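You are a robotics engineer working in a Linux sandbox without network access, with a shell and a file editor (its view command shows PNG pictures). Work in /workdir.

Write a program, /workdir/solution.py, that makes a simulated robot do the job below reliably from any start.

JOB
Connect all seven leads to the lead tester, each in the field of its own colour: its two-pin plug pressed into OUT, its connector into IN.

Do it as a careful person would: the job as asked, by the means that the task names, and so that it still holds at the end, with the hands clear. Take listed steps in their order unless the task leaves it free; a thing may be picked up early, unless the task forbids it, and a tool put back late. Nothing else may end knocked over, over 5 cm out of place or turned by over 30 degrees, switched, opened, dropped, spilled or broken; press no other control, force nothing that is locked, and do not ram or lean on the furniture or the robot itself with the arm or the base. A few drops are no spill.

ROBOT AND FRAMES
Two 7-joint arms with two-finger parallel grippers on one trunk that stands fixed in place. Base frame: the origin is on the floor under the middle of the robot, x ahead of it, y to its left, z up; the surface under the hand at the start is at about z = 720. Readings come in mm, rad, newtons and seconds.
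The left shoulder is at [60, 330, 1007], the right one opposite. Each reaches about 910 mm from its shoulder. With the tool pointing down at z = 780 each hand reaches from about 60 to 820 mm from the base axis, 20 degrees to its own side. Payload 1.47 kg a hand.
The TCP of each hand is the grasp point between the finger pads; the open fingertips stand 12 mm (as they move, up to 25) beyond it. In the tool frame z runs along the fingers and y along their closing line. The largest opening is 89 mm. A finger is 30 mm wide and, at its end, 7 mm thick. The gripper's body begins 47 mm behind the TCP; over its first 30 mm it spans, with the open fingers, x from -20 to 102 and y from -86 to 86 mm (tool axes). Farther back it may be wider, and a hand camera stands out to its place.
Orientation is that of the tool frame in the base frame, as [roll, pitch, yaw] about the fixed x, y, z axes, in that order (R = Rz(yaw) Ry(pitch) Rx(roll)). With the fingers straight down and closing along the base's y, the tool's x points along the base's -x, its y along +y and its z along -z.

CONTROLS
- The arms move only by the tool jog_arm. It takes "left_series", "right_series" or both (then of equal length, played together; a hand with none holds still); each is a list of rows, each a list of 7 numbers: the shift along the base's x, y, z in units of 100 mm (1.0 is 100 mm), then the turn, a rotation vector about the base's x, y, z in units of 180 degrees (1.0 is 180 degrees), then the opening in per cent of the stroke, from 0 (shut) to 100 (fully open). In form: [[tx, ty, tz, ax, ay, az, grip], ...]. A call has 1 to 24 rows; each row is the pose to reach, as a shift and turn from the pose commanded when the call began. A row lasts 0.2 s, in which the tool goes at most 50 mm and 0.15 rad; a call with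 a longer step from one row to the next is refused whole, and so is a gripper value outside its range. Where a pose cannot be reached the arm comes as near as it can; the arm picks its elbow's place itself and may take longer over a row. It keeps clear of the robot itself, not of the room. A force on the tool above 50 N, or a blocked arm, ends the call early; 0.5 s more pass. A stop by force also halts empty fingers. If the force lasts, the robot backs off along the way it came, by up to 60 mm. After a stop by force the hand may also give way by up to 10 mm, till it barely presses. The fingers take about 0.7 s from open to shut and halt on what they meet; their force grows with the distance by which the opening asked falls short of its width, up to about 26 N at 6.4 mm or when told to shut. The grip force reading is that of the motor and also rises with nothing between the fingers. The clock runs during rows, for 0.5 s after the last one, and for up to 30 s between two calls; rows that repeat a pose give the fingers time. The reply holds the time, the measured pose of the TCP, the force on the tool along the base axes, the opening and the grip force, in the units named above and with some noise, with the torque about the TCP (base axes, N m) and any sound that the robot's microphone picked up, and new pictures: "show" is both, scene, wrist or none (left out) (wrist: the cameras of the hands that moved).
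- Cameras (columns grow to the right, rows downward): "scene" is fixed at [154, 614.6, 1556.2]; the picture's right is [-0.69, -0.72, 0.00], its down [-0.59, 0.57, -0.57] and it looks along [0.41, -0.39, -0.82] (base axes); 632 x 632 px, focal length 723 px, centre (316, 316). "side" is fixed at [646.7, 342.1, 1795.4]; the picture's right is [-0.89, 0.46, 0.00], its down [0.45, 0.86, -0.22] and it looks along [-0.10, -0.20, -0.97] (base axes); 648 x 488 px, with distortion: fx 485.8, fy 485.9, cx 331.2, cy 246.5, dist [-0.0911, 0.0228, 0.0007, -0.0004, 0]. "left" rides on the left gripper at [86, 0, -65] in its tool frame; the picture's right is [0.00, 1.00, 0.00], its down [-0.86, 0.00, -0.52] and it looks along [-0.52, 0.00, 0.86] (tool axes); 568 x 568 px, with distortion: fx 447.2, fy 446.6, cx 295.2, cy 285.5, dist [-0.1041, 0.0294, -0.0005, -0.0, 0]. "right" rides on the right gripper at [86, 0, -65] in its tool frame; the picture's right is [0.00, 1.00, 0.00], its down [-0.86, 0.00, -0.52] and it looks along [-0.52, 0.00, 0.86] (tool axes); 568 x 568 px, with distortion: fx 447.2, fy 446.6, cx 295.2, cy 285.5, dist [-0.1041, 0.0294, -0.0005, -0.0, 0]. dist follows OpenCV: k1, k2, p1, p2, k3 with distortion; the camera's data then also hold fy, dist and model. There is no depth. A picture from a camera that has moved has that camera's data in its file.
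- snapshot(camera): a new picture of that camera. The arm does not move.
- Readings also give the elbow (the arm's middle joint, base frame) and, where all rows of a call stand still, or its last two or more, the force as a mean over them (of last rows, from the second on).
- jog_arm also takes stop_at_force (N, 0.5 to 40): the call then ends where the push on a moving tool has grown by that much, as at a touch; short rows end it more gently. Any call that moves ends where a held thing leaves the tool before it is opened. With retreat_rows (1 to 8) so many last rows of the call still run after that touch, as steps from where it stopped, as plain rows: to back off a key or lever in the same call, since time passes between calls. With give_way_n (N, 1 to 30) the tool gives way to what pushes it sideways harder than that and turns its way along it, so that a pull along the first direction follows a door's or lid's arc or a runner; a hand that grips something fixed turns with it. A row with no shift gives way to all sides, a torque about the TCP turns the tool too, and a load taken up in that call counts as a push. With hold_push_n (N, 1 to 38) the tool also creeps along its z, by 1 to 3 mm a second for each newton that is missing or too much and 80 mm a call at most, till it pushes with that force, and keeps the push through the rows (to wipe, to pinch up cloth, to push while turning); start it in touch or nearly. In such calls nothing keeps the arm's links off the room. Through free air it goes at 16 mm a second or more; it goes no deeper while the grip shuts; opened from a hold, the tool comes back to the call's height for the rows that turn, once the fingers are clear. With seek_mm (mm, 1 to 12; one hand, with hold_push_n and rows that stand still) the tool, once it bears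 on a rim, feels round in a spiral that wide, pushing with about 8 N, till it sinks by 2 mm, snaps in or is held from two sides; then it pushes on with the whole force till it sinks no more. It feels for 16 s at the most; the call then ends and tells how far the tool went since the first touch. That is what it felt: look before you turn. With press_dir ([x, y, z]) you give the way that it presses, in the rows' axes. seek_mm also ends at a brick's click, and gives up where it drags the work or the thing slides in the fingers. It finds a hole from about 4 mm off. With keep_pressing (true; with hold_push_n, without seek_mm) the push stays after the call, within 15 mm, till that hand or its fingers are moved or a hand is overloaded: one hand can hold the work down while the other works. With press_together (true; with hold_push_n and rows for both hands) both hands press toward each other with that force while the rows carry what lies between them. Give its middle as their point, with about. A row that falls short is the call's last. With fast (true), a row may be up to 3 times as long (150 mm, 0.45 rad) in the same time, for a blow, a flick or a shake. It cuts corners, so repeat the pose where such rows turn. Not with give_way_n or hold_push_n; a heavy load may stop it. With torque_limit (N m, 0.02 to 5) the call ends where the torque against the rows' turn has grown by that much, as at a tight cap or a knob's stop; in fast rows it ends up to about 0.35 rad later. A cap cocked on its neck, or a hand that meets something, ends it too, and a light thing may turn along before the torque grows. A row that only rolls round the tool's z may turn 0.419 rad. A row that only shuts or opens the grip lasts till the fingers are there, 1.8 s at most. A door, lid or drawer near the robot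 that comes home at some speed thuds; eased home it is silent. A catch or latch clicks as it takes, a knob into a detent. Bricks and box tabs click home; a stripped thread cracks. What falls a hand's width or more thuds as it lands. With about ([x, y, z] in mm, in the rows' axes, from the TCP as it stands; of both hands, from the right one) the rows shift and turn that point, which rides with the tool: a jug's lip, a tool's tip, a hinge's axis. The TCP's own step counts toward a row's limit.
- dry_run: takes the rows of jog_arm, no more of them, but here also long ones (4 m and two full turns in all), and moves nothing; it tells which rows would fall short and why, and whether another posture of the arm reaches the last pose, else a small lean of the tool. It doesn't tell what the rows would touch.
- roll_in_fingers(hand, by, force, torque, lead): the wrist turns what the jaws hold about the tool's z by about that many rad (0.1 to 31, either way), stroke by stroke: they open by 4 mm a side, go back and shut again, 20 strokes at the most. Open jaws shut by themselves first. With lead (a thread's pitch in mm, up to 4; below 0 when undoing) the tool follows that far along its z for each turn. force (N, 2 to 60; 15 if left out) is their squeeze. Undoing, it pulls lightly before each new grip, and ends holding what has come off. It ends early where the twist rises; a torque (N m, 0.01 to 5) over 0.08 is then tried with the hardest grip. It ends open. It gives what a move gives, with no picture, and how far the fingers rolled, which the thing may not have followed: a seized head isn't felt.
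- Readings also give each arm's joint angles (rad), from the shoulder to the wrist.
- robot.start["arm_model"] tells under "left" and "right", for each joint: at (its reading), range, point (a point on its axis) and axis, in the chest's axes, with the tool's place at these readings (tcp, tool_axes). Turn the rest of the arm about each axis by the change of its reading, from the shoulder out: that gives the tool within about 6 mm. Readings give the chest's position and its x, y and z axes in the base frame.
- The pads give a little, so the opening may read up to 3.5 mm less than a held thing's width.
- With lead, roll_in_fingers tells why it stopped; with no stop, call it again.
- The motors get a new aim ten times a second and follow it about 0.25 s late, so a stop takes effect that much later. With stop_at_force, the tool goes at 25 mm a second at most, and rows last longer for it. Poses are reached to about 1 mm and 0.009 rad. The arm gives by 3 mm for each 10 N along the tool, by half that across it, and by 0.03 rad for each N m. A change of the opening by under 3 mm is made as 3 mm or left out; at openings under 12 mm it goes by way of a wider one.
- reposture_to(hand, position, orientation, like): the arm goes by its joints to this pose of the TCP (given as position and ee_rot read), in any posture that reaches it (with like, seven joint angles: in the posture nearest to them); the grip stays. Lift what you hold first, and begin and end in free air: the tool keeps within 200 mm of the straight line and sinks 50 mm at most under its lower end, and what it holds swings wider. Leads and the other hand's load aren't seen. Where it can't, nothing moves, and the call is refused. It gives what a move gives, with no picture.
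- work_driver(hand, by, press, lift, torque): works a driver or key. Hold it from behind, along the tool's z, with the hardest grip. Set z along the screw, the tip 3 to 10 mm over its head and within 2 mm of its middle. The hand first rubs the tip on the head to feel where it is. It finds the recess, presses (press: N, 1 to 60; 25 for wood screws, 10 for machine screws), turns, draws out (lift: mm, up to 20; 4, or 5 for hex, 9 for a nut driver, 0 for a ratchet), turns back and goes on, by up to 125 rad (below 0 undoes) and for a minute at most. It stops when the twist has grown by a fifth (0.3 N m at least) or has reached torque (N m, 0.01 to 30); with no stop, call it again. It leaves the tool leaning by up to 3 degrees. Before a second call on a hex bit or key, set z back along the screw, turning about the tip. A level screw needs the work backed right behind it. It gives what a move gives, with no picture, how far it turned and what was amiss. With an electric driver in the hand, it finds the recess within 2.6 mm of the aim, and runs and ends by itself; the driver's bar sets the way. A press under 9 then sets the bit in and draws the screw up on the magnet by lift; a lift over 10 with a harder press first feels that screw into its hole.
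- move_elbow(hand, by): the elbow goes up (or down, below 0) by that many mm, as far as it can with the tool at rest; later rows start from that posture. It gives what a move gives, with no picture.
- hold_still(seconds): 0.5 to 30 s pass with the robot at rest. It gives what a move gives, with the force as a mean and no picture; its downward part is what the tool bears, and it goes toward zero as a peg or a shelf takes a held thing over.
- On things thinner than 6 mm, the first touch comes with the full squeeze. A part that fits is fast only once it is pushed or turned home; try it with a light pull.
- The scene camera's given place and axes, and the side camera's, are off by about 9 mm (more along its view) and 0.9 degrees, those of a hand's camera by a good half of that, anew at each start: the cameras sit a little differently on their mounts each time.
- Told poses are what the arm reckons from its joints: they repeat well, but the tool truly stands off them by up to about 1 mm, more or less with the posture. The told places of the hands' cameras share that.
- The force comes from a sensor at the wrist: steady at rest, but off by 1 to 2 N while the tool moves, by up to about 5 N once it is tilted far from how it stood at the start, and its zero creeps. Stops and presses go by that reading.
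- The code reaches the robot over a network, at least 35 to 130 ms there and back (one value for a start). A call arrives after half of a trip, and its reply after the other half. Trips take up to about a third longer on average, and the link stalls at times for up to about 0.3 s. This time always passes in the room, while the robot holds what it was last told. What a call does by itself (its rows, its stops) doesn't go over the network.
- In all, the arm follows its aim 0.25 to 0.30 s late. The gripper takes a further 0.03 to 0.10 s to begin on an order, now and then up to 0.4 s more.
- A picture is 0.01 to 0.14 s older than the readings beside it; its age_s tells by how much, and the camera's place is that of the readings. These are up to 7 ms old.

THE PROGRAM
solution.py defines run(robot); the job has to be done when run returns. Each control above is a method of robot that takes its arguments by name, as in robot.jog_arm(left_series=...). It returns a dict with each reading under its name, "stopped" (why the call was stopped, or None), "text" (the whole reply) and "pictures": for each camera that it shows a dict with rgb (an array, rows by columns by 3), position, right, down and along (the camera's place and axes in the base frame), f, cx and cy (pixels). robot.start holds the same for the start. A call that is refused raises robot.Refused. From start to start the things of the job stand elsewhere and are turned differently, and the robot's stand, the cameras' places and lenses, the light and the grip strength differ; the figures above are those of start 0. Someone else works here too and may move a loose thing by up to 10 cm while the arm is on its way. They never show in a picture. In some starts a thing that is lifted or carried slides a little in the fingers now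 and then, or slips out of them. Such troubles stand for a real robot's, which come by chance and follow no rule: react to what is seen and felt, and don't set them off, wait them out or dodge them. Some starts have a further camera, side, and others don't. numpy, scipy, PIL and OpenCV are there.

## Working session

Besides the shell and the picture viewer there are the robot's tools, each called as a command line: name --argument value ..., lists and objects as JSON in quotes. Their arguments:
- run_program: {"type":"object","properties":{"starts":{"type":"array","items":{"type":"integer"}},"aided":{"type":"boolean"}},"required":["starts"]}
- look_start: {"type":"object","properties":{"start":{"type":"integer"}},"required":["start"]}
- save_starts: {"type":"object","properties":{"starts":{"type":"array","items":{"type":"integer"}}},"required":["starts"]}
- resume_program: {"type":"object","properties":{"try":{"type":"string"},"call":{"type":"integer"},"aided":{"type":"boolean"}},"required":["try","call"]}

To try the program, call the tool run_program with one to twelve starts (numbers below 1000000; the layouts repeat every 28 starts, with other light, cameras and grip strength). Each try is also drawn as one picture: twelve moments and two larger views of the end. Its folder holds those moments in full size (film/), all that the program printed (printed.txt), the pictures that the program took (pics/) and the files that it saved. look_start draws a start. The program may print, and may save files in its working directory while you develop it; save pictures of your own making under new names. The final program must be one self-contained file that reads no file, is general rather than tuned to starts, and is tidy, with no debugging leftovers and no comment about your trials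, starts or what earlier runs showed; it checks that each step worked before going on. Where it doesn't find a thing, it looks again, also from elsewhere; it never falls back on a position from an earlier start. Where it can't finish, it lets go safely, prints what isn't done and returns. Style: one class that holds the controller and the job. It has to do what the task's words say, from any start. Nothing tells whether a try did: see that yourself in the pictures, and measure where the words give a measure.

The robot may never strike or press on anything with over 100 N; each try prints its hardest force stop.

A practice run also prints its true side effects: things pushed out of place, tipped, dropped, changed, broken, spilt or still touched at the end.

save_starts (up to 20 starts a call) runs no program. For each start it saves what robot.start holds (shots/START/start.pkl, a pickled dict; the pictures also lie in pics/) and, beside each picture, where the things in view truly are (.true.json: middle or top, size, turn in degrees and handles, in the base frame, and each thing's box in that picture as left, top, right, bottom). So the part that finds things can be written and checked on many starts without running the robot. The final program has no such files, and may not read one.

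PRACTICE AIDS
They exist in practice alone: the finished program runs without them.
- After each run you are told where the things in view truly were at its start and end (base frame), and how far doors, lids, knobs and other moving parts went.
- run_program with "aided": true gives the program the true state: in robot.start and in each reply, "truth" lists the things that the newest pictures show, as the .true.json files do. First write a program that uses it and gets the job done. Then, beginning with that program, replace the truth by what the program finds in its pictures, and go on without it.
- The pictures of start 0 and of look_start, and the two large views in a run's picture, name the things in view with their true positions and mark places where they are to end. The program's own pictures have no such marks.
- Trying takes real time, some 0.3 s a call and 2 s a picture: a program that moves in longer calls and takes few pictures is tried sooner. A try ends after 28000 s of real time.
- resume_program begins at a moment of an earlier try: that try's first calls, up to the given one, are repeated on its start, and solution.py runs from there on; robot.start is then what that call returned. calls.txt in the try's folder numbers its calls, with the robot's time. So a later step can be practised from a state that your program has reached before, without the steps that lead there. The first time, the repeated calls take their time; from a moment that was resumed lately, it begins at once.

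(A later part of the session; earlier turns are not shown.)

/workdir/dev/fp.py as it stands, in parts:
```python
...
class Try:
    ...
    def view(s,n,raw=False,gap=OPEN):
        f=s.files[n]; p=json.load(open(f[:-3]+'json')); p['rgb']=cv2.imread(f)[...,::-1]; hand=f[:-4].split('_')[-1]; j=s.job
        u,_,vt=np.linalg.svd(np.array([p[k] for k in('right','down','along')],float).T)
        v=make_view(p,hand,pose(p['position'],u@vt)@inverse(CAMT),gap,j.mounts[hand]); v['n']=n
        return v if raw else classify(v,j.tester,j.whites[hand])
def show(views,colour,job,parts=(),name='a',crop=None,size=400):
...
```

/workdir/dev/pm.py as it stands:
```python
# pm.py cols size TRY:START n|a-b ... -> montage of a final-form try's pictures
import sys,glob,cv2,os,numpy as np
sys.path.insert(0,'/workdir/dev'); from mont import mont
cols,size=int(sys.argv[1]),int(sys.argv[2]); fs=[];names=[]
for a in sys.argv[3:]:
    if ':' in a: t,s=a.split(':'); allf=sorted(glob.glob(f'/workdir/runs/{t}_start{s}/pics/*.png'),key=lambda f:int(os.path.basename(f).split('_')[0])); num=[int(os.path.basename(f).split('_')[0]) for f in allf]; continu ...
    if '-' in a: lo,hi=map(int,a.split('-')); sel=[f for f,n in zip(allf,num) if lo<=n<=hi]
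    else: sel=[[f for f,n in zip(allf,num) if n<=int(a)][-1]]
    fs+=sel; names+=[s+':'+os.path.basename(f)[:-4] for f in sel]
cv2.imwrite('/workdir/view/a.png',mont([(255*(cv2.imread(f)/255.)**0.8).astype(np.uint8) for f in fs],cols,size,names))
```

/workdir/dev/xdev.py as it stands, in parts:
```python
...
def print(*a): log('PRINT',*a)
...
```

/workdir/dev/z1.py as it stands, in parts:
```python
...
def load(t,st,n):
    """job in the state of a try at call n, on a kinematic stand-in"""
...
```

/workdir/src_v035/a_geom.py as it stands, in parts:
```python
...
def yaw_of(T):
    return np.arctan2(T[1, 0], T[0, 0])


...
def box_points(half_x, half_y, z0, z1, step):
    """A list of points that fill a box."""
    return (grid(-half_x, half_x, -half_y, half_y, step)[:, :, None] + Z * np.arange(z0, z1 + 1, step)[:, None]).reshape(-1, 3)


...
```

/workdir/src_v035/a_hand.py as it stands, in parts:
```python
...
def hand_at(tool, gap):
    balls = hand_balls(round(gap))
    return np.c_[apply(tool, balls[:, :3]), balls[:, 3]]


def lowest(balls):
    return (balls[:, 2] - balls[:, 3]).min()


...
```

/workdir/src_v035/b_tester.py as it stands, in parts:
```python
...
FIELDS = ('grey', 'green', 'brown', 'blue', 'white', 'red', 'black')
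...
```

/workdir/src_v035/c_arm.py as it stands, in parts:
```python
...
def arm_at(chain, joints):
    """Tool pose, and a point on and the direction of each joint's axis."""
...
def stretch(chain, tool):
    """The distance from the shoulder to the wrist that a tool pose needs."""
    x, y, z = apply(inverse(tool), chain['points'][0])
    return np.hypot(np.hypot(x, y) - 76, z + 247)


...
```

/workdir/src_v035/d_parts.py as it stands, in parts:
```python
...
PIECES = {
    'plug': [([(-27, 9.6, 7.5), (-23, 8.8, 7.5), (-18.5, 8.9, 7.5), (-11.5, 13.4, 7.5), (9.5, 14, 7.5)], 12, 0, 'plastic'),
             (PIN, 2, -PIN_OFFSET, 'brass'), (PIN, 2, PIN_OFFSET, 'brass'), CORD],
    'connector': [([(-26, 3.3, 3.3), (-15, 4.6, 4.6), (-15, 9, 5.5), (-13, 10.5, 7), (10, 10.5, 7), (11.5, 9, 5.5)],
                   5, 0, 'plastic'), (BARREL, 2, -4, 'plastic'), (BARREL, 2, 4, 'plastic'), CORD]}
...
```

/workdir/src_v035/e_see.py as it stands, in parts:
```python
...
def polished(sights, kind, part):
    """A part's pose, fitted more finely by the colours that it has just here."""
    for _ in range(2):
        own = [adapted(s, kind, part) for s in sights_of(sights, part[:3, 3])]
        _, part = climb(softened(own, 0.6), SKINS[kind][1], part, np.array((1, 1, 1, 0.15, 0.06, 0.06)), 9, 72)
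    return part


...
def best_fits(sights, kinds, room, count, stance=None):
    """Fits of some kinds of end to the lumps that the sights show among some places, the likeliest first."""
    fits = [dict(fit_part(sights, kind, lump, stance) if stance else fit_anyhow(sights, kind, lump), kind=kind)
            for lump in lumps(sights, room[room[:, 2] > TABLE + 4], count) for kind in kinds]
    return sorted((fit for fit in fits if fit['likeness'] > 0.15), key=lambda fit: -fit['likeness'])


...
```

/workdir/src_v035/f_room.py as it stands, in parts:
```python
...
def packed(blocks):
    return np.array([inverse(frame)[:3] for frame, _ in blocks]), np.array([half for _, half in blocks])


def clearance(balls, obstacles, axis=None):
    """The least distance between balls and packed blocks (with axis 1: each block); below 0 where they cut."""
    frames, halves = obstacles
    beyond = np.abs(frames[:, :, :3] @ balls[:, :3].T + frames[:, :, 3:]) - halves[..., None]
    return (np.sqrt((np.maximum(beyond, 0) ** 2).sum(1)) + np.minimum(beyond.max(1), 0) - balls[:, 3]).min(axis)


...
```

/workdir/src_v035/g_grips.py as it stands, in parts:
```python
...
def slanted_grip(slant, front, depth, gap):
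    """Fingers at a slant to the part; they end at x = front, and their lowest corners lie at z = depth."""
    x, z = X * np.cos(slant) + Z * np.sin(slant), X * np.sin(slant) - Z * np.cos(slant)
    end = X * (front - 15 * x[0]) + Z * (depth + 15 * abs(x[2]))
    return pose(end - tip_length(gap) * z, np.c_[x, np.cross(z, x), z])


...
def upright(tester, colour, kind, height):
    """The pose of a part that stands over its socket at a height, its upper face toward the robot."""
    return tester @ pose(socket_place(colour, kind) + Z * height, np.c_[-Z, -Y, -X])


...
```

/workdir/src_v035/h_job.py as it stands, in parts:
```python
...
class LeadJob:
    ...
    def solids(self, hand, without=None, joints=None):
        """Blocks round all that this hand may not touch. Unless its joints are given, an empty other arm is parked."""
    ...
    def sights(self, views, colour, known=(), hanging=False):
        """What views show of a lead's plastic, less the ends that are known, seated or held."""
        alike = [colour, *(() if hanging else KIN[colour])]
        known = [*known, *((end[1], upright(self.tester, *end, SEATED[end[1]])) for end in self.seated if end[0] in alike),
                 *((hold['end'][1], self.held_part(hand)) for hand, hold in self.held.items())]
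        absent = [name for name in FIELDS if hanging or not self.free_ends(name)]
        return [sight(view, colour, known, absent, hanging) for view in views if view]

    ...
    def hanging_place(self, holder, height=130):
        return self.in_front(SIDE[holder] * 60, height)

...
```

View /workdir/view/a.png

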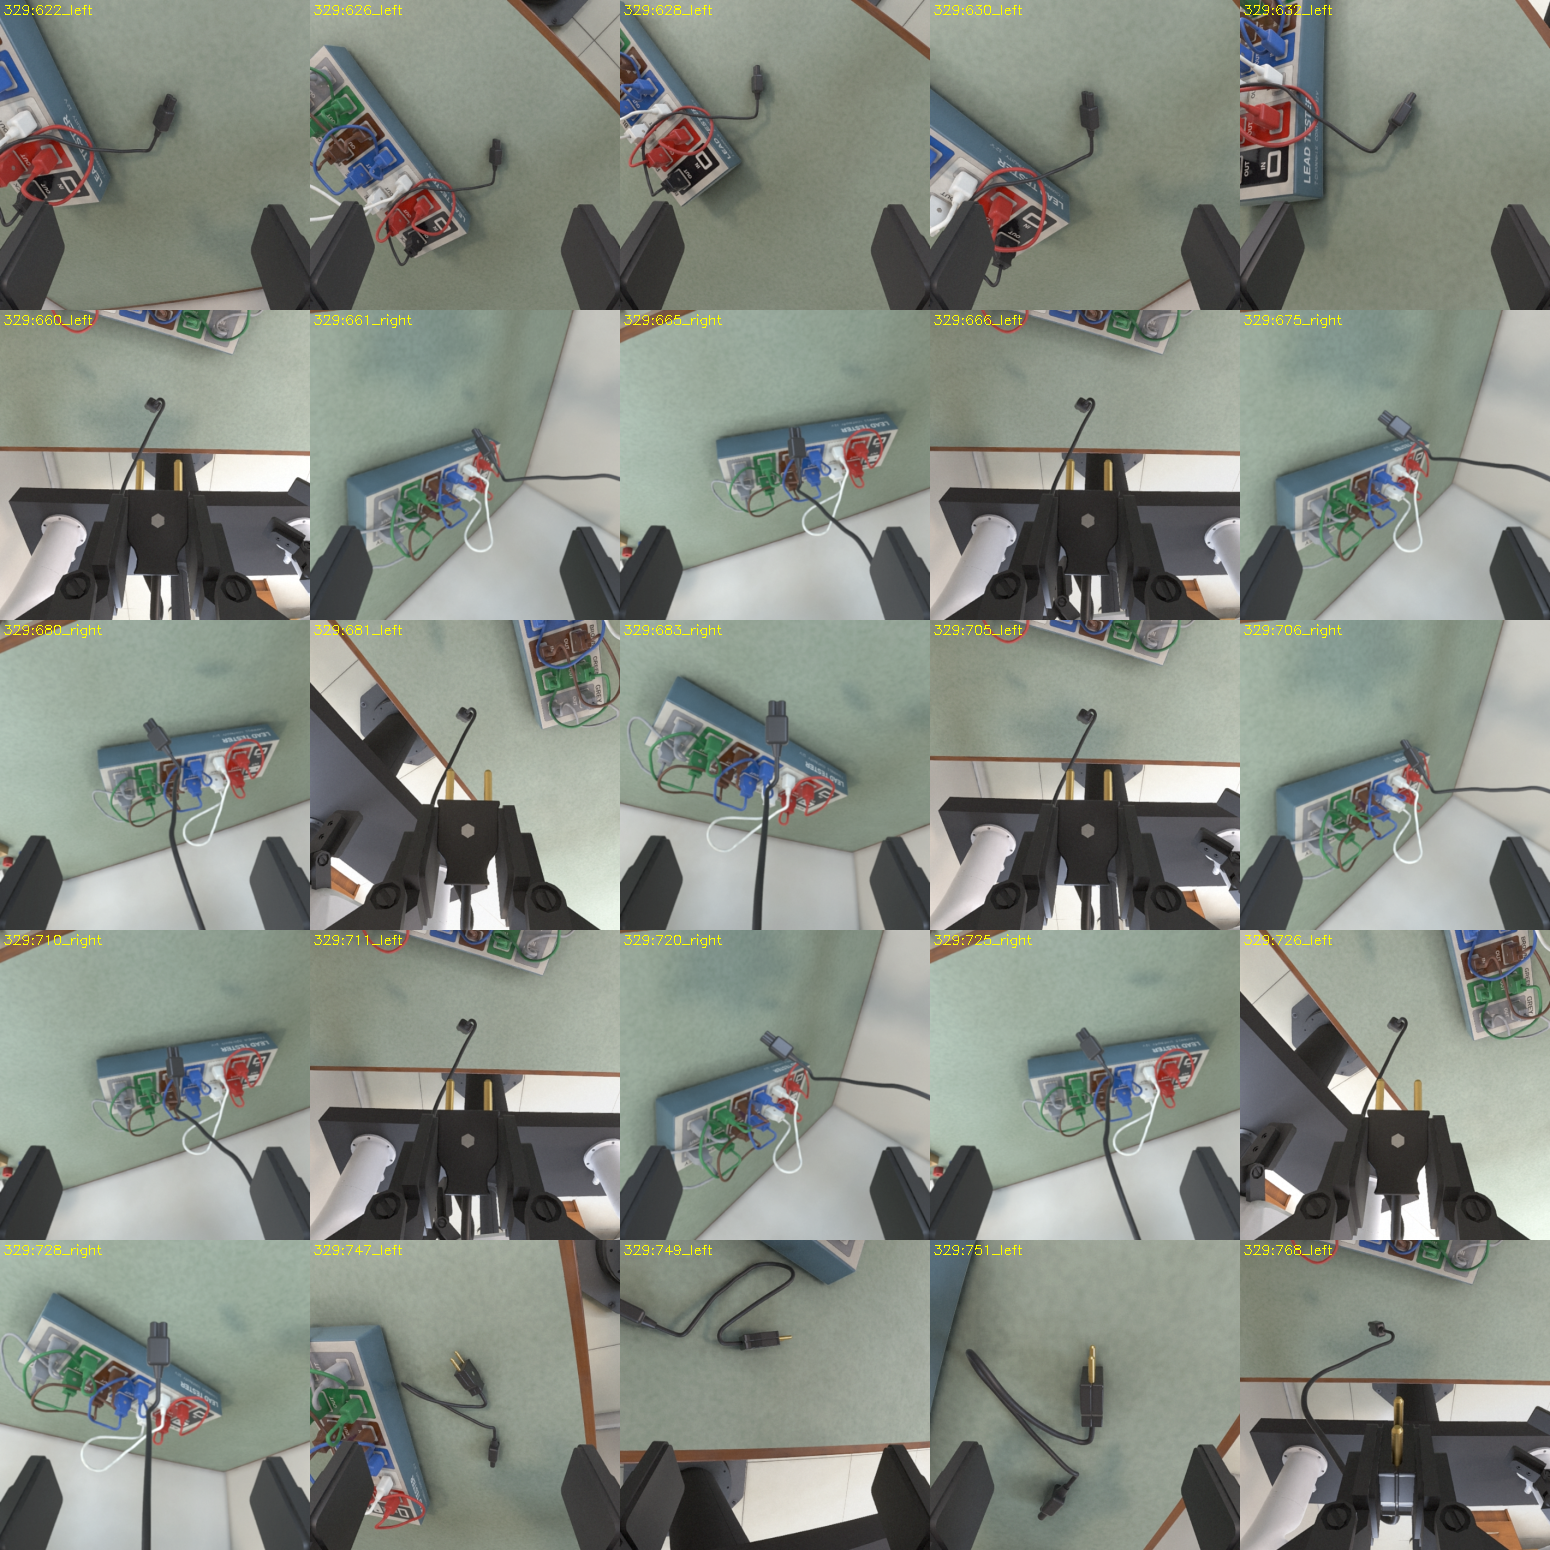

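```bash
cd /workdir; cat > /tmp/t2.py <<'E'
exec(open('/workdir/dev/fp.py').read())
np.set_printoptions(precision=2,suppress=True,linewidth=200)
T=Try('036',329); j=T.job
print(j.tester[:3,3],np.degrees(yaw_of(j.tester)))
ch=j.chains['right']
for sl in (10,16,20,24,30,36,45):
    g=slanted_grip(np.radians(sl),8.5,-13,21); t=upright(j.tester,'black','connector',12)@g
    print(sl,round(stretch(ch,t)),'lowest',lowest(hand_at(t,21)).round(),clearance(hand_at(t,21),packed(j.solids(None))).round(1))
for e in (0.0,0.2,0.3,0.4,0.5,0.65,0.8):
    q=np.array([0.4,0.3,0,e,0,1.2,-2]); print(e,round(stretch(ch,arm_at(ch,q)[0])))
print(ch['range'])
j.seated={(c,k) for c in FIELDS[:-1] for k in PIECES}|{('black','plug')}
for ns in ((622,624),(630,632)):
    vs=[T.view(n) for n in ns]; s=j.sights(vs,'black')
    for f in best_fits(s,['connector'],box_points(90,90,-40,40,4)+(500,230,730),3): print(f['likeness'],f['pose'][:3,3],f['pose'][:3,0],f['pose'][:3,2])
j.seated.discard(('black','plug'))
for a,b,c,d in ((675,680,681,683),(720,725,726,728)):
    vs=[T.view(a),T.view(b),T.view(c,gap=28)]; j.held={}
    s=j.sights(vs,'black',hanging=True)
    for f in best_fits(s,['connector'],box_points(110,130,-90,100,5)+j.hanging_place('left'),2,'hanging'): 
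        p=polished(s,'connector',f['pose']); print('hang',f['likeness'],p[:3,3],p[:3,0],p[:3,2])
    f=best_fits(s,['connector'],box_points(110,130,-90,100,5)+j.hanging_place('left'),2,'hanging')[0]
    p=polished(s,'connector',f['pose']); v=T.view(d); p=polished(s+j.sights([v],'black',hanging=True),'connector',p); print('final',p[:3,3],p[:3,0],p[:3,2],'tool',v['tool'][:3,3],v['tool'][:3,2])
show(vs+[v],'black',j,[('connector',p)],crop=p[:3,3])
E
python /tmp/t2.py
```

```text
[650.03  92.74 774.96] -14.476626581807542
10 663 lowest 696.0 -24.4
16 658 lowest 706.0 -13.5
20 656 lowest 714.0 -5.9
24 655 lowest 722.0 2.1
30 655 lowest 734.0 3.5
36 656 lowest 747.0 3.5
45 661 lowest 767.0 3.5
0.0 636
0.2 646
0.3 648
0.4 649
0.5 648
0.65 644
0.8 636
[[-3.05  3.05]
 [-2.02  2.06]
 [-3.05  3.05]
 [-0.05  3.16]
 [-3.05  3.05]
 [-1.66  3.11]
 [-3.05  3.05]]
0.7671291748526523 [493.15 235.38 732.3 ] [-0.77 -0.63 -0.14] [-0.53  0.74 -0.42]
0.7646536775914634 [492.85 235.17 732.22] [-0.77 -0.63 -0.12] [ 0.52 -0.72  0.45]
0.6448808790453819 [494.07 235.99 731.21] [0.78 0.62 0.05] [-0.54  0.71 -0.45]
0.7620104501272833 [492.54 235.18 733.33] [-0.77 -0.63 -0.12] [ 0.52 -0.72  0.47]
0.7589333123675848 [492.48 235.16 733.38] [-0.77 -0.63 -0.12] [ 0.52 -0.72  0.47]
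0.5788418312972076 [492.51 237.25 737.6 ] [-0.62 -0.66 -0.41] [ 0.52 -0.75  0.42]
hang 0.5145624707842062 [432.96  59.08 850.15] [-0.41 -0.24 -0.88] [ 0.82  0.32 -0.47]
final [432.85  59.23 849.82] [-0.41 -0.24 -0.88] [ 0.86  0.24 -0.46] tool [372.11  42.58 989.72] [ 0.42  0.13 -0.9 ]
hang 0.5474688300459518 [433.35  61.9  850.48] [-0.4  -0.24 -0.88] [ 0.81  0.36 -0.47]
hang 0.5412796230558383 [433.36  61.88 850.47] [-0.4  -0.24 -0.88] [ 0.8   0.37 -0.47]
final [433.35  62.23 850.44] [-0.39 -0.24 -0.89] [ 0.85  0.28 -0.45] tool [373.42  41.42 989.48] [ 0.42  0.15 -0.9 ]
```

View /workdir/view/a.png

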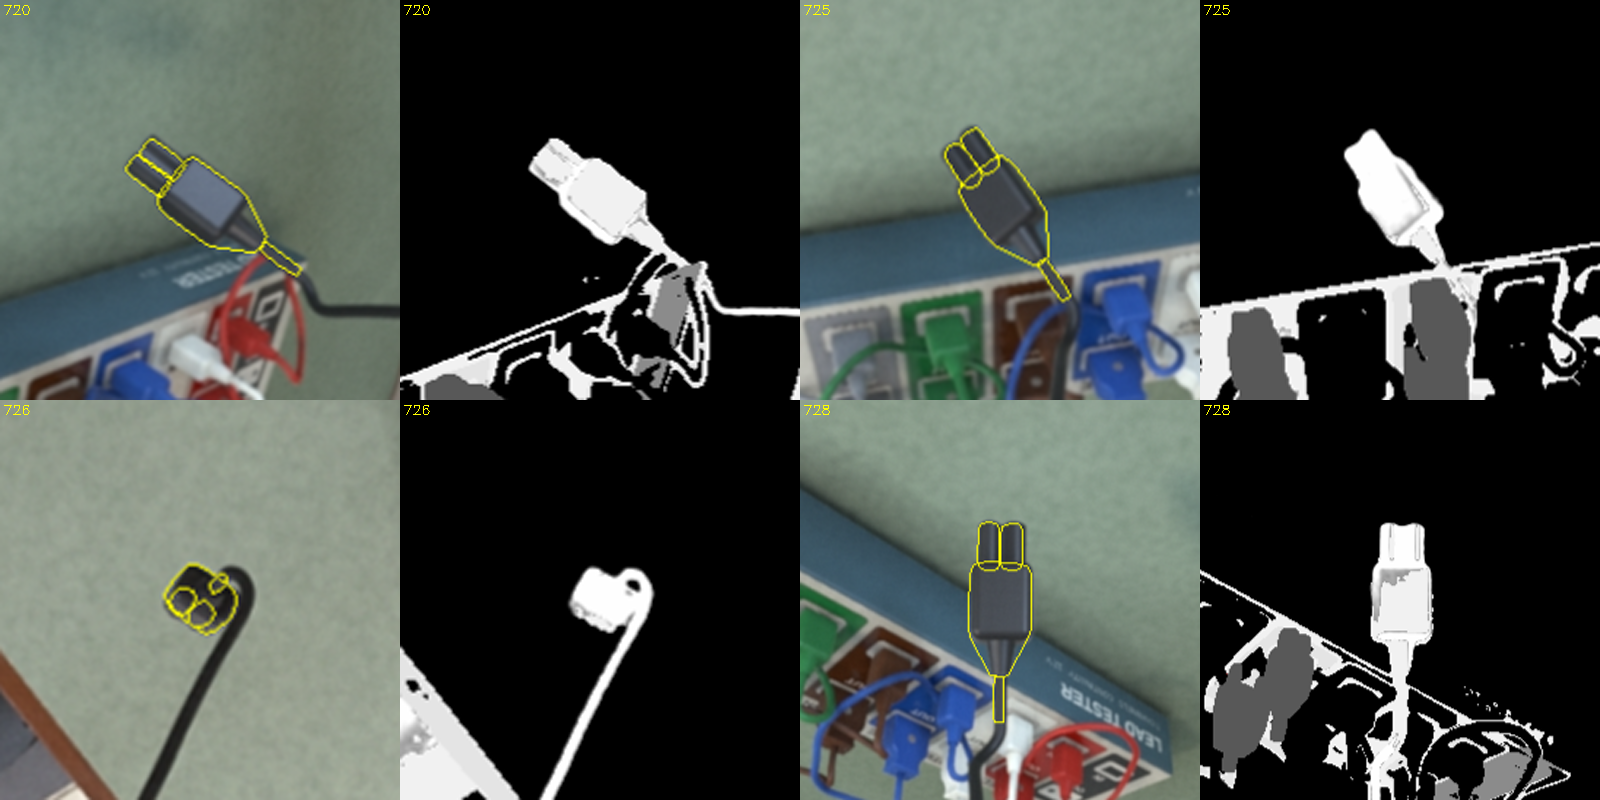

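```bash
cd /workdir; python dev/pm.py 5 310 036:329 785 789 790 792 825 829 830 832 859 861 865 867 873 875 879 895 896 900 901 903 925 934 959 961 965; awk '$1>=770 && $1<=900' runs/036_start329/calls.txt | awk '{printf "%s:%s:%s ", $1,$2,substr($4,1,3)}'; ls runs/036_start329/film; cat dev/trace.py
```

```text
770:1582.3:sna 771:1582.5:sna 772:1585.8:jog 773:1585.8:sna 774:1587.2:jog 775:1588.6:jog 776:1590.1:jog 777:1590.9:jog 778:1595.9:jog 779:1600.5:jog 780:1602.5:jog 781:1603.8:jog 782:1605.4:jog 783:1606.8:jog 784:1608.5:jog 785:1610.2:jog 786:1612.7:jog 787:1613.9:jog 788:1614.9:jog 789:1616.2:jog 790:1618.1:rep 791:1638.4:jog 792:1648.5:jog 793:1650.2:jog 794:1651.1:jog 795:1652.3:jog 796:1653.8:jog 797:1655.0:jog 798:1656.0:jog 799:1656.0:sna 800:1658.8:jog 801:1658.9:sna 802:1665.6:jog 803:1671.7:rep 804:1673.2:jog 805:1673.3:sna 806:1677.4:jog 807:1677.4:sna 808:1679.2:jog 809:1679.2:sna 810:1684.9:rep 811:1688.0:rep 812:1689.6:jog 813:1689.6:sna 814:1691.4:jog 815:1691.5:sna 816:1697.4:rep 817:1703.1:rep 818:1704.7:jog 819:1704.7:sna 820:1706.5:jog 821:1708.0:jog 822:1709.0:jog 823:1714.0:jog 824:1719.0:jog 825:1721.1:jog 826:1722.2:rep 827:1723.1:rep 828:1729.5:rep 829:1730.5:jog 830:1730.5:sna 831:1731.6:hol 832:1731.6:sna 833:1732.9:hol 834:1733.0:sna 835:1733.1:sna 836:1734.2:jog 837:1740.3:rep 838:1741.0:jog 839:1741.1:sna 840:1741.3:sna 841:1744.7:jog 842:1744.7:sna 843:1746.3:jog 844:1747.5:jog 845:1748.7:jog 846:1749.5:jog 847:1752.0:jog 848:1754.2:jog 849:1755.3:rep 850:1756.4:rep 851:1764.6:jog 852:1772.1:jog 853:1773.5:jog 854:1774.5:jog 855:1775.7:jog 856:1777.4:jog 857:1778.8:jog 858:1779.6:jog 859:1781.4:rep 860:1786.4:jog 861:1789.4:jog 862:1792.0:rep 863:1793.0:jog 864:1793.0:sna 865:1794.1:hol 866:1794.2:sna 867:1800.7:hol 868:1800.8:sna 869:1801.8:hol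 870:1801.9:sna 871:1803.2:hol 872:1803.2:sna 873:1803.3:sna 874:1805.3:jog 875:1805.3:sna 876:1805.5:sna 877:1809.2:rep 878:1810.2:jog 879:1810.2:sna 880:1811.3:hol 881:1811.3:sna 882:1812.6:hol 883:1812.7:sna 884:1812.7:sna 885:1814.7:jog 886:1814.7:sna 887:1815.0:sna 888:1819.0:rep 889:1834.6:jog 890:1849.3:jog 891:1851.1:jog 892:1852.1:jog 893:1853.3:jog 894:1856.5:jog 895:1857.8:jog 896:1859.7:jog 897:1859.7:sna 898:1861.8:jog 899:1861.8:sna 900:1868.0:jog 00_0s.png
01_61s.png
02_133s.png
03_226s.png
04_360s.png
05_567s.png
06_908s.png
07_1126s.png
08_1390s.png
09_1730s.png
10_2160s.png
11_2633s.png
traced(LeadJob,'locate','aim','press_in','advance','take_stock','inspect','see_hanging','present','gather','put_down','pull_out','let_go','plough','shift_grip','grip','catch','close_in','look_closely','line_up','come_abreast')

_fol=followed
def followed(views,tester):
    r=_fol(views,tester)
    if r is not tester: log('TESTER MOVED',P(tester),'->',P(r))
    return r
```

View /workdir/view/a.png

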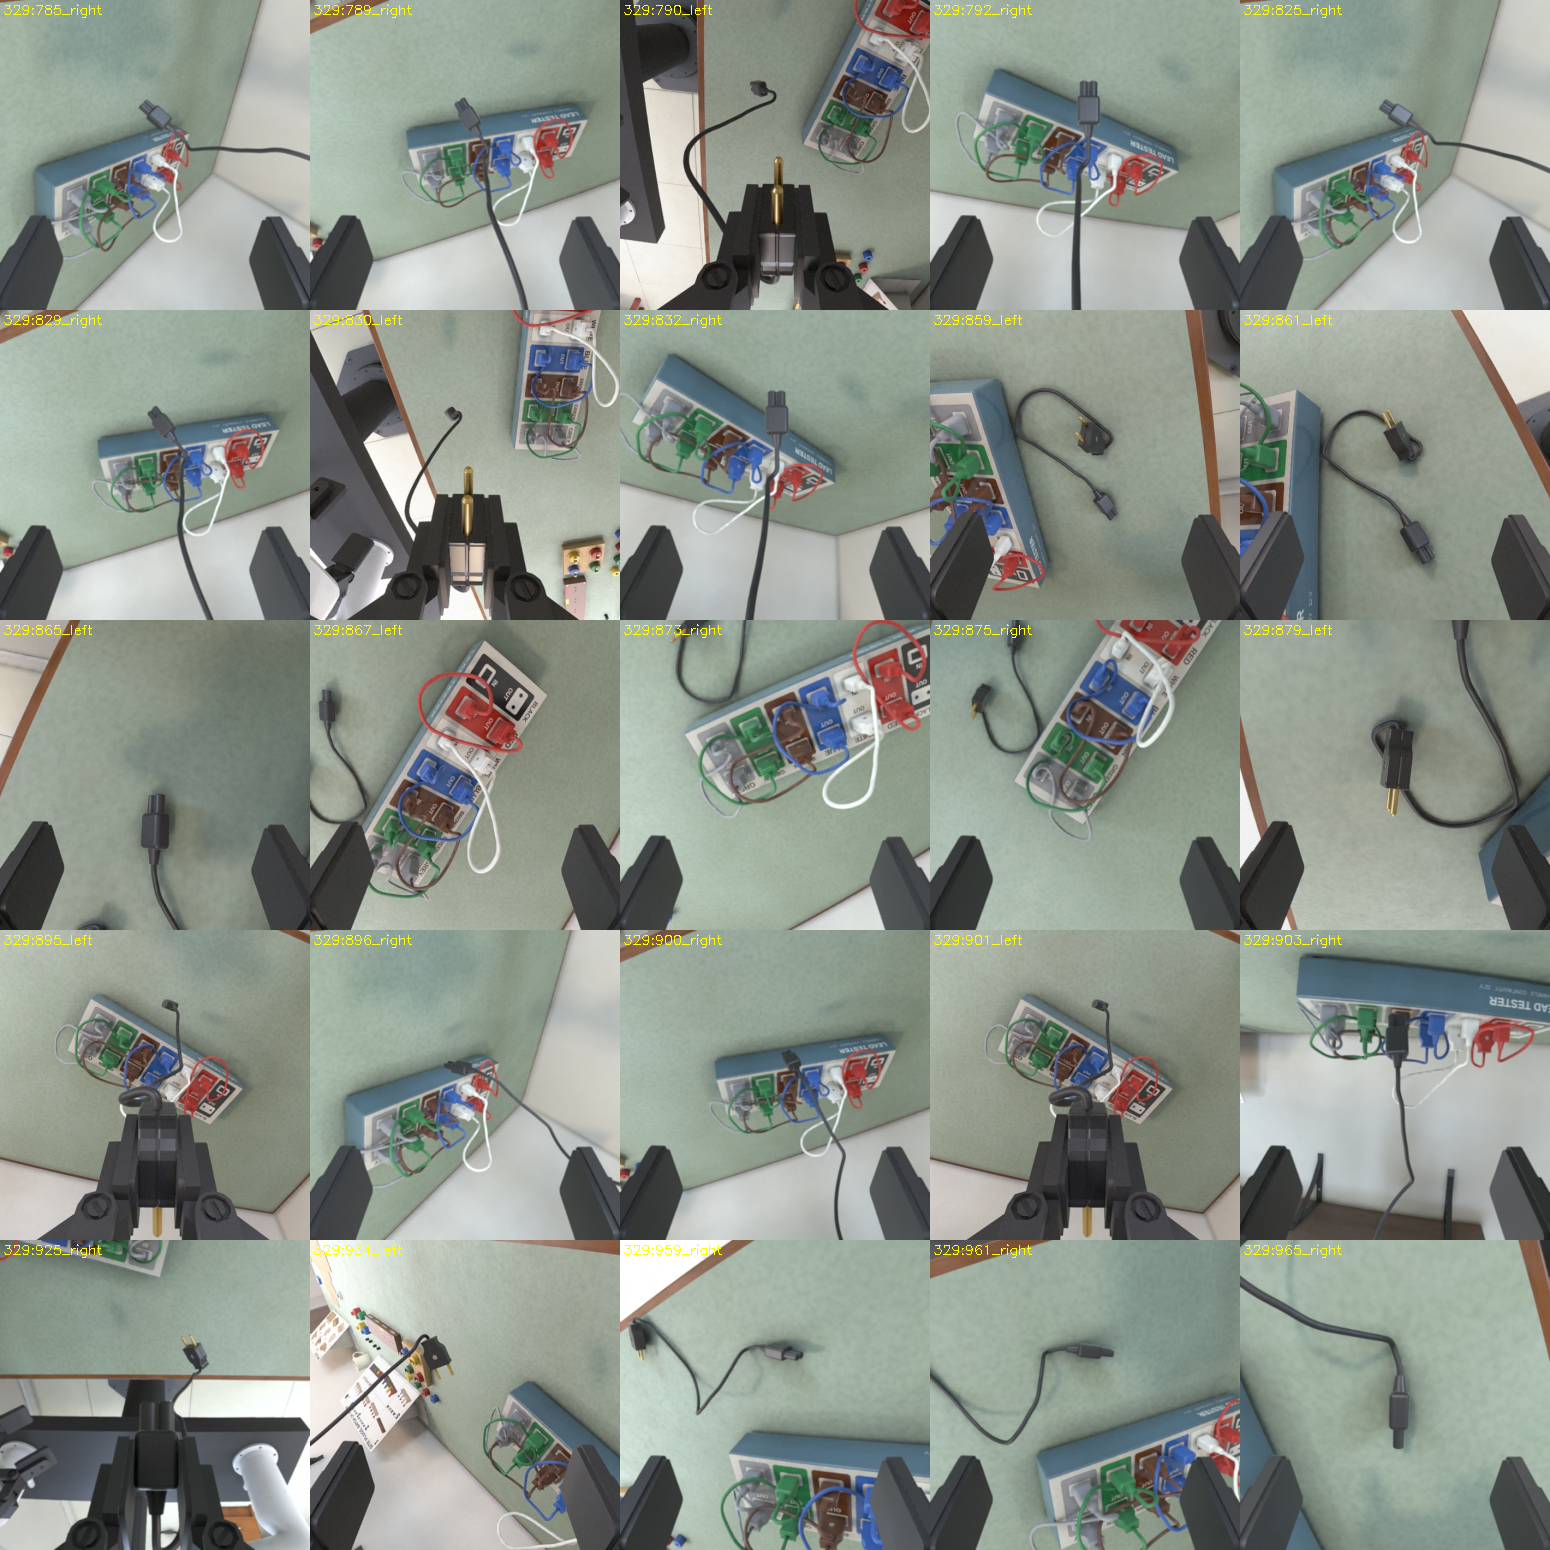

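```bash
cd /workdir; ls runs/036_start333/pics | grep png | sort -n | awk -F_ '$1>640' | sed 's/.png//' | tr '\n' ' '; echo;  ls runs/036_start311/pics | grep png | sort -n | awk -F_ '$1<260' | sed 's/.png//' | tr '\n' ' '; python - <<'E'
import cv2,numpy as np
a=cv2.imread('/workdir/runs/036_start333/film.png')[:600]; b=cv2.imread('/workdir/runs/036_start311/film.png')[:600]
cv2.imwrite('/workdir/view/a.png',np.vstack([a,b]))
E
```

```text
641_right 643_right 645_right 647_right 651_right 662_left 664_left 666_left 668_left 670_left 673_left 676_left 678_left 681_right 683_right 685_right 687_right 689_right 691_right 696_left 698_left 700_left 702_left 704_left 706_left 708_left 713_left 715_left 717_left 719_left 722_right 724_right 726_right 728_right 730_right 732_right 737_left 741_left 749_left 751_left 755_right 757_right 759_right 762_right 764_right 766_right 771_left 786_left 788_left 794_right 796_right 805_right 807_right 809_right 811_right 813_right 815_right 819_right 827_right 829_right 831_right 833_right 835_right 836_left 841_left 842_right 846_right 848_right 850_right 852_right 854_right 855_left 859_left 860_right 862_left 879_left 896_right 900_right 914_right 928_right 948_left 950_left 954_right 956_right 
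000_left 000_right 000_scene 000_side 005_left 007_left 009_left 012_left 016_right 018_right 020_right 023_right 025_right 028_right 030_right 033_right 038_left 040_left 042_left 045_left 051_right 071_right 073_right 079_left 091_left 093_left 095_left 096_right 101_right 102_left 107_right 127_left 132_left 149_left 164_left 198_left 201_left 206_right 225_left 227_left 233_right 235_right 239_right 248_right 250_right 252_right 254_right 256_right 257_left 
```

View /workdir/view/a.png

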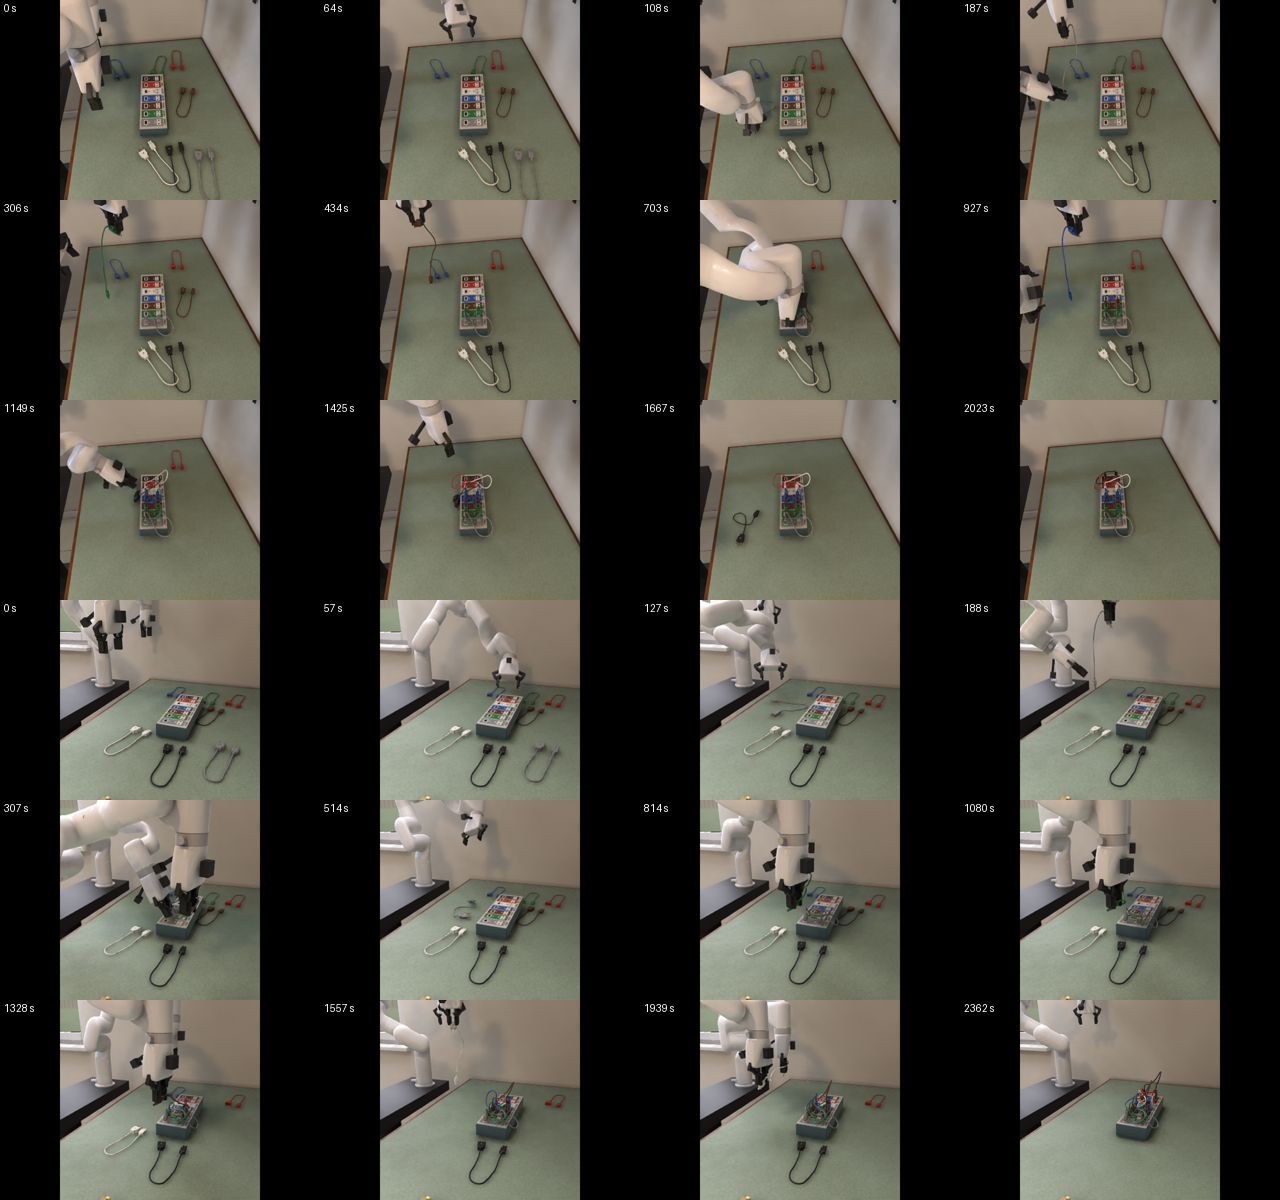

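```bash
cd /workdir; grep -A14 -m1 ">close_in" runs/034_start107/log.txt | cut -c1-260; cat > /tmp/t3.py <<'E'
import glob,re,pickle,numpy as np,collections
rows=[]
for f in sorted(glob.glob('/workdir/runs/0[23]?_start*/log.txt')):
    if int(f.split('/')[3][:3])<27: continue
    L=open(f).read().split('\n')
    for i,l in enumerate(L):
        if l.startswith('>close_in'):
            m=re.search(r'x=\[(.*?)\] z=\[(.*?)\]',l); x=np.array(m[1].split(),float)/100
            n=None; gaps=[]; ok=True
            for k in L[i+1:i+40]:
                if k.startswith('>advance') or k.startswith('STATE'): break
                g=re.match(r'\s+#(\d+) look (\w+)',k)
                if g and n is None: n=(int(g[1]),g[2][0])
                g=re.search(r'gap=(\S+)',k)
                if g: gaps.append(float(g[1]))
                if k.startswith('<close_in SETBACK'): ok=False; break
            if n is None: continue
            v=pickle.load(open(f.replace('log.txt',f'v{n[0]:03d}_{n[1]}.pkl'),'rb')); t=v['tool']
            rows.append((np.degrees(np.arcsin(-t[2,2])),np.degrees(np.arcsin(x@t[:3,2])),ok,len(gaps),'plug' in l[:50],f[14:26],n[0],gaps))
print(len(rows))
for lo in range(0,70,8):
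    r=[x for x in rows if lo<=x[0]<lo+8]; print(lo,len(r),sum(not x[2] for x in r),sum(x[3]>5 for x in r))
for x in rows:
    if not x[2] or x[0]>58: print([round(a) for a in x[:2]],*x[2:])
E
python /tmp/t3.py
```

```text
>close_in left('grey', 'plug') <[417.1 -52.1 835.8] x=[   4    4 -100] z=[-96  26  -3]> (s,s,s)
    #71 jog l n=6 t=133 real=1.7/198 p=[314.2, -30.2, 950.1] F=[0.8, 0.7, 0.9] gap=88.8 q=[0.59, -0.337, 0.529, 2.585, -0.913, 0.545, -1.564]
    #72 look left
      polished 4 [417.2 -52.  835.4] x=[   4    4 -100] z=[-96  26  -3]
    #73 jog l n=2 t=135 real=1.0/200 p=[361.9, -41.2, 899.8] F=[0.1, -0.3, 0.6] gap=58.0 q=[0.428, -0.075, 0.576, 2.484, -1.318, 0.499, -1.281]
    #74 jog l n=4 t=136 real=1.0/201 p=[402.8, -49.1, 855.8] F=[0.5, -0.1, 0.6] gap=58.0 q=[0.4, 0.159, 0.539, 2.367, -1.599, 0.543, -1.107]
    #75 jog l n=1 t=138 real=0.8/202 p=[402.7, -49.1, 855.9] F=[0.7, 0.0, 0.5] gap=28.4 q=[0.401, 0.159, 0.539, 2.368, -1.599, 0.543, -1.105]
>grip left('grey', 'plug')
    #76 jog l n=1 t=139 real=0.4/202 p=[402.7, -49.1, 855.9] F=[0.5, 0.0, 0.8] gap=28.4 q=[0.401, 0.159, 0.539, 2.368, -1.599, 0.543, -1.105]
>advance grey
STATE 76
>gather
>come_abreast
    #77 jog r n=22 t=144 real=5.5/208 p=[447.6, -199.7, 1065.7] F=[0.2, -0.6, -0.4] gap=21.2 q=[0.414, -0.236, -0.077, 2.004, -0.019, 1.377, -1.438]
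    #78 jog r n=9 t=146 real=3.3/211 p=[447.7, -198.9, 1065.7] F=[0.4, 0.1, -0.2] gap=21.2 q=[0.515, -0.243, -0.166, 2.009, -0.04, 1.37, -2.487]
373
0 4 1 0
8 5 0 0
16 8 0 0
24 15 0 0
32 20 1 0
40 297 1 1
48 15 0 0
56 8 0 0
64 1 0 0
[63, 30] True 5 False 027_start0/l 795 [88.9, 50.7, 50.7, 21.3, 21.3]
[63, 65] True 5 False 027_start1/l 266 [88.8, 50.8, 50.8, 21.2, 21.2]
[58, 36] True 5 False 028_start4/l 129 [88.8, 50.8, 50.8, 20.8, 20.8]
[61, 64] True 5 False 028_start4/l 262 [88.8, 50.8, 50.8, 21.2, 21.2]
[43, 44] False 8 False 028_start5/l 421 [88.8, 50.8, 50.8, 23.5, 35.1, 35.1, 14.0, 14.0]
[36, 48] False 5 True 032_start50/ 320 [88.7, 58.0, 58.0, 0.0, 0.0]
[4, 45] False 5 False 032_start51/ 362 [88.9, 50.7, 50.7, 0.0, 0.0]
[65, 30] True 5 False 032_start54/ 241 [88.9, 50.7, 50.7, 21.1, 21.1]
```

```bash
cd /workdir; cat dev/fake.py; cat dev/ed.py; cat dev/d28.py
```

```text
"""Kinematic stand-in for the robot, with perception replaced by known poses."""
import sys; sys.path.insert(0,'/workdir/dev')
import os,pickle,glob,time,traceback
for f in sorted(glob.glob('/workdir/src/[a-m]*.py')): exec(compile(open(f).read(),f,'exec'))
np.set_printoptions(precision=1,suppress=True,linewidth=200)
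class Fake:
    class Refused(Exception): pass
    def __init__(s,start):
        s.start=start; s.ch={h:arm_chain(start,h) for h in HANDS}; s.q={h:PARKED.copy() for h in HANDS}; s.gap={h:OPEN for h in HANDS}
        s.width={h:0 for h in HANDS}; s.start=dict(start,**s.state()); s.n=0; s.trouble=[]
    def state(s,text=''):
        r={'stopped':None,'text':text,'time_s':0}
        for h in HANDS:
            T=arm_at(s.ch[h],s.q[h])[0]
            r.update({h+'_position':T[:3,3],h+'_ee_rot':Rotation.from_matrix(T[:3,:3]).as_euler('xyz'),h+'_joint angles':s.q[h].tolist(),h+'_finger_gap':s.gap[h],h+'_ft_force':[0,0,0]})
        return r
    def jog_arm(s,**k):
        s.n+=1
        for h in HANDS:
            T=arm_at(s.ch[h],s.q[h])[0]
            for r in k.get(h+'_series',[]):
                r=np.array(r); g=pose(T[:3,3]+r[:3]*100,turn(r[3:6]*np.pi)@T[:3,:3])
                s.q[h],at,_=follow(s.ch[h],s.q[h],g); s.gap[h]=r[6]*OPEN/100 if r[6] else s.width[h]
                if not is_near(at,g,3,0.03): s.trouble.append((s.n,h,g[:3,3].round(),s.q[h].round(2).tolist())); break
        return s.state('heard: snap')
    def reposture_to(s,hand,position,orientation,like):
        s.n+=1; s.q[hand]=np.array(like); return s.state()
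    def move_elbow(s,hand,by):
        q=posture_near(s.ch[hand],SWIVELS[0],arm_at(s.ch[hand],s.q[hand])[0])
        if q is not None: s.q[hand]=q
        return s.state()
    def hold_still(s,seconds): return s.state()
class Dry(LeadJob):
    kinked=set(); rng=np.random.default_rng(int(os.environ.get('S',0)))
    def look(s,hand): return {'hand':hand}
    def aim(s,plan):
        s.visit(plan['hand'],way_in(plan['pick'],70),plan['legs']); s.loose.pop(plan['end']); return plan['pick']
    def grip(s,hold): s.kinked=s.kinked|{hold['end']}; s.robot.width[hold['hand']]=hold['width']; LeadJob.grip(s,hold); s.txt+=f" {hold['hand'][0].upper()}{hold['end'][1][0]}{'' if hold['seating'] else '~'}"
    def sights(s,*a,**k): return []
    def wait_till_still(s,hand): pass
    def look_closely(s,colour,place): s.loose[s.last[0]]=s.last[1]
    def set_down(s,hand):
        h=s.held[hand]; p=s.tool(hand)@inverse(h['grip']); s.last=(h['end'],flat_pose(p[0,3],p[1,3],TABLE+LYING[h['end'][1]],yaw_of(p))); s.txt+=f" lay{p[:2,3].round().astype(int)}{np.degrees(yaw_of(p)):.0f}"; LeadJob.set_down(s,hand)
    def glide(s,hand,t):
        LeadJob.glide(s,hand,t); s.txt+=(f' g{hand[0]}{len(t)}')*bool(t)*bool(os.environ.get('F'))
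    def present(s,*a): s.txt+=' p'; return LeadJob.present(s,*a)
    def catch(s,hand):
        r=s.rng; k=np.radians(r.uniform(*eval(os.environ.get('K','(25,58)'))) if mate_of(s.held[other(hand)]['end']) in s.kinked or os.environ.get('K') else r.uniform(0,10)); a=r.uniform(0,7)
        s.kink=turn(np.array([np.cos(a),np.sin(a),0])*k); s.off=r.normal(0,1,3)*(20,30,15); s.offset=r.uniform(-1.57,1.57) if k>0.2 else s.offset; s.txt+=f' ^{np.degrees(k):.0f}'*bool(k>0.2); LeadJob.catch(s,hand)
    def locate(s,colour):
        s.txt+=' loc'
        for k,(e,g) in enumerate(zip(s.free_ends(colour),(0,150))):
            p=s.guesses.get(colour,np.array([400,0,0])); s.loose[e]=flat_pose(p[0],p[1]-np.sign(p[1])*-g,TABLE+LYING[e[1]],np.pi-2*k)
    def put_down(s,hand): s.txt+=' down'+hand[0].upper(); LeadJob.put_down(s,hand)
    def pull_out(s,end): s.txt+=' pull'; LeadJob.pull_out(s,end)
    def attempt(s,step,*a):
        WHY.clear()
        try: step(*a)
        except Setback as e:
            s.txt+=f' [{e}]'+''.join('\n     '+w[:190] for w in [w for w in WHY if w!="ok"][-V:][:V])+'\n'*bool(V); return False
        return True
V=int(os.environ.get('V',0))
def polished(s,k,p): return p
def followed(v,t): return t
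def best_fits(*a):
    s=JOB; A=[h for h in s.held][0]; T=s.tool(A); p=T@inverse(s.held[A]['grip']); d=unit(-p[:3,0]*(1,1,0))
    W=turn(Z*np.arctan2(d[1],d[0]))
    return [{'likeness':1,'pose':pose(T[:3,3]+W@((60,0,-310)+s.off+s.rng.normal(0,5,3)),W@turn(Z*(s.offset+s.rng.normal(0,0.13)))@s.kink@np.c_[-Z,Y,X])}]
def dry(d,n):
    st=pickle.load(open(f"/workdir/shots/{int(d.split('start')[1])%28}/start.pkl",'rb'))
    j=Dry(Fake(st)); S=pickle.load(open(f'/workdir/runs/{d}/state{n:03d}.pkl','rb'))
    for k in ('tester','room','loose','tester_known'): setattr(j,k,S[k])
    j.offset=0; return j
def play(j,offsets=(0,0.7,-0.7,0.3)):
    global JOB; JOB=j; out=[]
    for i,c in enumerate(FIELDS):
        j.offset=offsets[i%len(offsets)]; j.txt=c; t=time.time()
        j.connect(c)
        if j.free_ends(c): j.txt+=' FAILED'; j.seated|={(c,k) for k in PIECES}
        if j.robot.trouble: j.txt+=f' TROUBLE {j.robot.trouble[0]}'; j.robot.trouble=[]
        out.append(j.txt+(f' {time.time()-t:.0f}s' if time.time()-t>6 else ''))
    return ' | '.join(out)
exec(open('/workdir/dev/why.py').read())
if __name__=='__main__':
    for d,n in (('016_start0',36),('016_start1',37),('016_start2',37),('016_start3',37)): print(d,play(dry(d,n)))
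def sub(f,a,b,n=1):
    s=open(f).read(); assert s.count(a)==n,(f,a,s.count(a)); open(f,'w').write(s.replace(a,b))
J='/workdir/src/h_job.py'; C='/workdir/src/c_arm.py'; G='/workdir/src/g_grips.py'; S='/workdir/src/e_see.py'; R='/workdir/src/f_room.py'; T='/workdir/src/b_tester.py'
def cut(f,a,b,new):
    s=open(f).read(); i=s.index(a); k=s.index(b,i); open(f,'w').write(s[:i]+new+s[k:])
# dry run over layouts: d28.py [layouts...]   env C=colours, V=n
exec(open('/workdir/dev/fake.py').read().split("if __name__")[0])
LAY=pickle.load(open('/workdir/dev/layouts.pkl','rb')); TES=pickle.load(open('/workdir/dev/testers.pkl','rb'))
def lay(n):
    j=Dry(Fake(pickle.load(open(f'/workdir/shots/{n}/start.pkl','rb')))); j.tester=TES[n]; j.tester_known=True; j.loose=dict(LAY[n])
    j.room=walls(max(575,max(p[1,3] for p in j.loose.values())+150)); j.offset=0; return j
def one(n):
    global JOB
    JOB=j=lay(n); out=[]
    for i,c in enumerate(FIELDS):
        j.offset=(0,0.7,-0.7,0.3)[(i+n)%4]; j.txt=c[:3]; t=time.time()
        if (c,'plug') not in j.loose: j.txt=''
        elif c in os.environ.get('C',c):
            for _ in range(9):
                if not j.free_ends(c) or not j.attempt(j.advance,c): break
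            if j.free_ends(c): j.txt+=' FAILED'
        else: j.txt=''
        if j.free_ends(c): j.seated|={(c,k) for k in PIECES}; j.held={}; j.robot.q={h:PARKED.copy() for h in HANDS}; j.openings={h:OPEN for h in HANDS}; j.robot.gap=dict(j.openings); j.now=j.robot.state(); [j.loose.pop((c,k),0) for k in PIECES]
        if j.robot.trouble: j.txt+=f' TROUBLE {j.robot.trouble[0]}'; j.robot.trouble=[]
        import re
        x=re.sub(r' p\b| lay\[.*?\]-?\d+','',j.txt) if not os.environ.get('F') else j.txt
        if x and (os.environ.get('F') or not re.fullmatch(r'... (Lp Rc|Rc Lp)',x)): out.append(x.replace('the hands ','')+(f' {time.time()-t:.0f}s' if time.time()-t>6 else ''))
    return f'{n}: '+' | '.join(out)
if __name__=='__main__':
    from multiprocessing import Pool
    for r in Pool(2).imap(one,list(map(int,sys.argv[1:])) or range(28)): print(r,flush=True)
```

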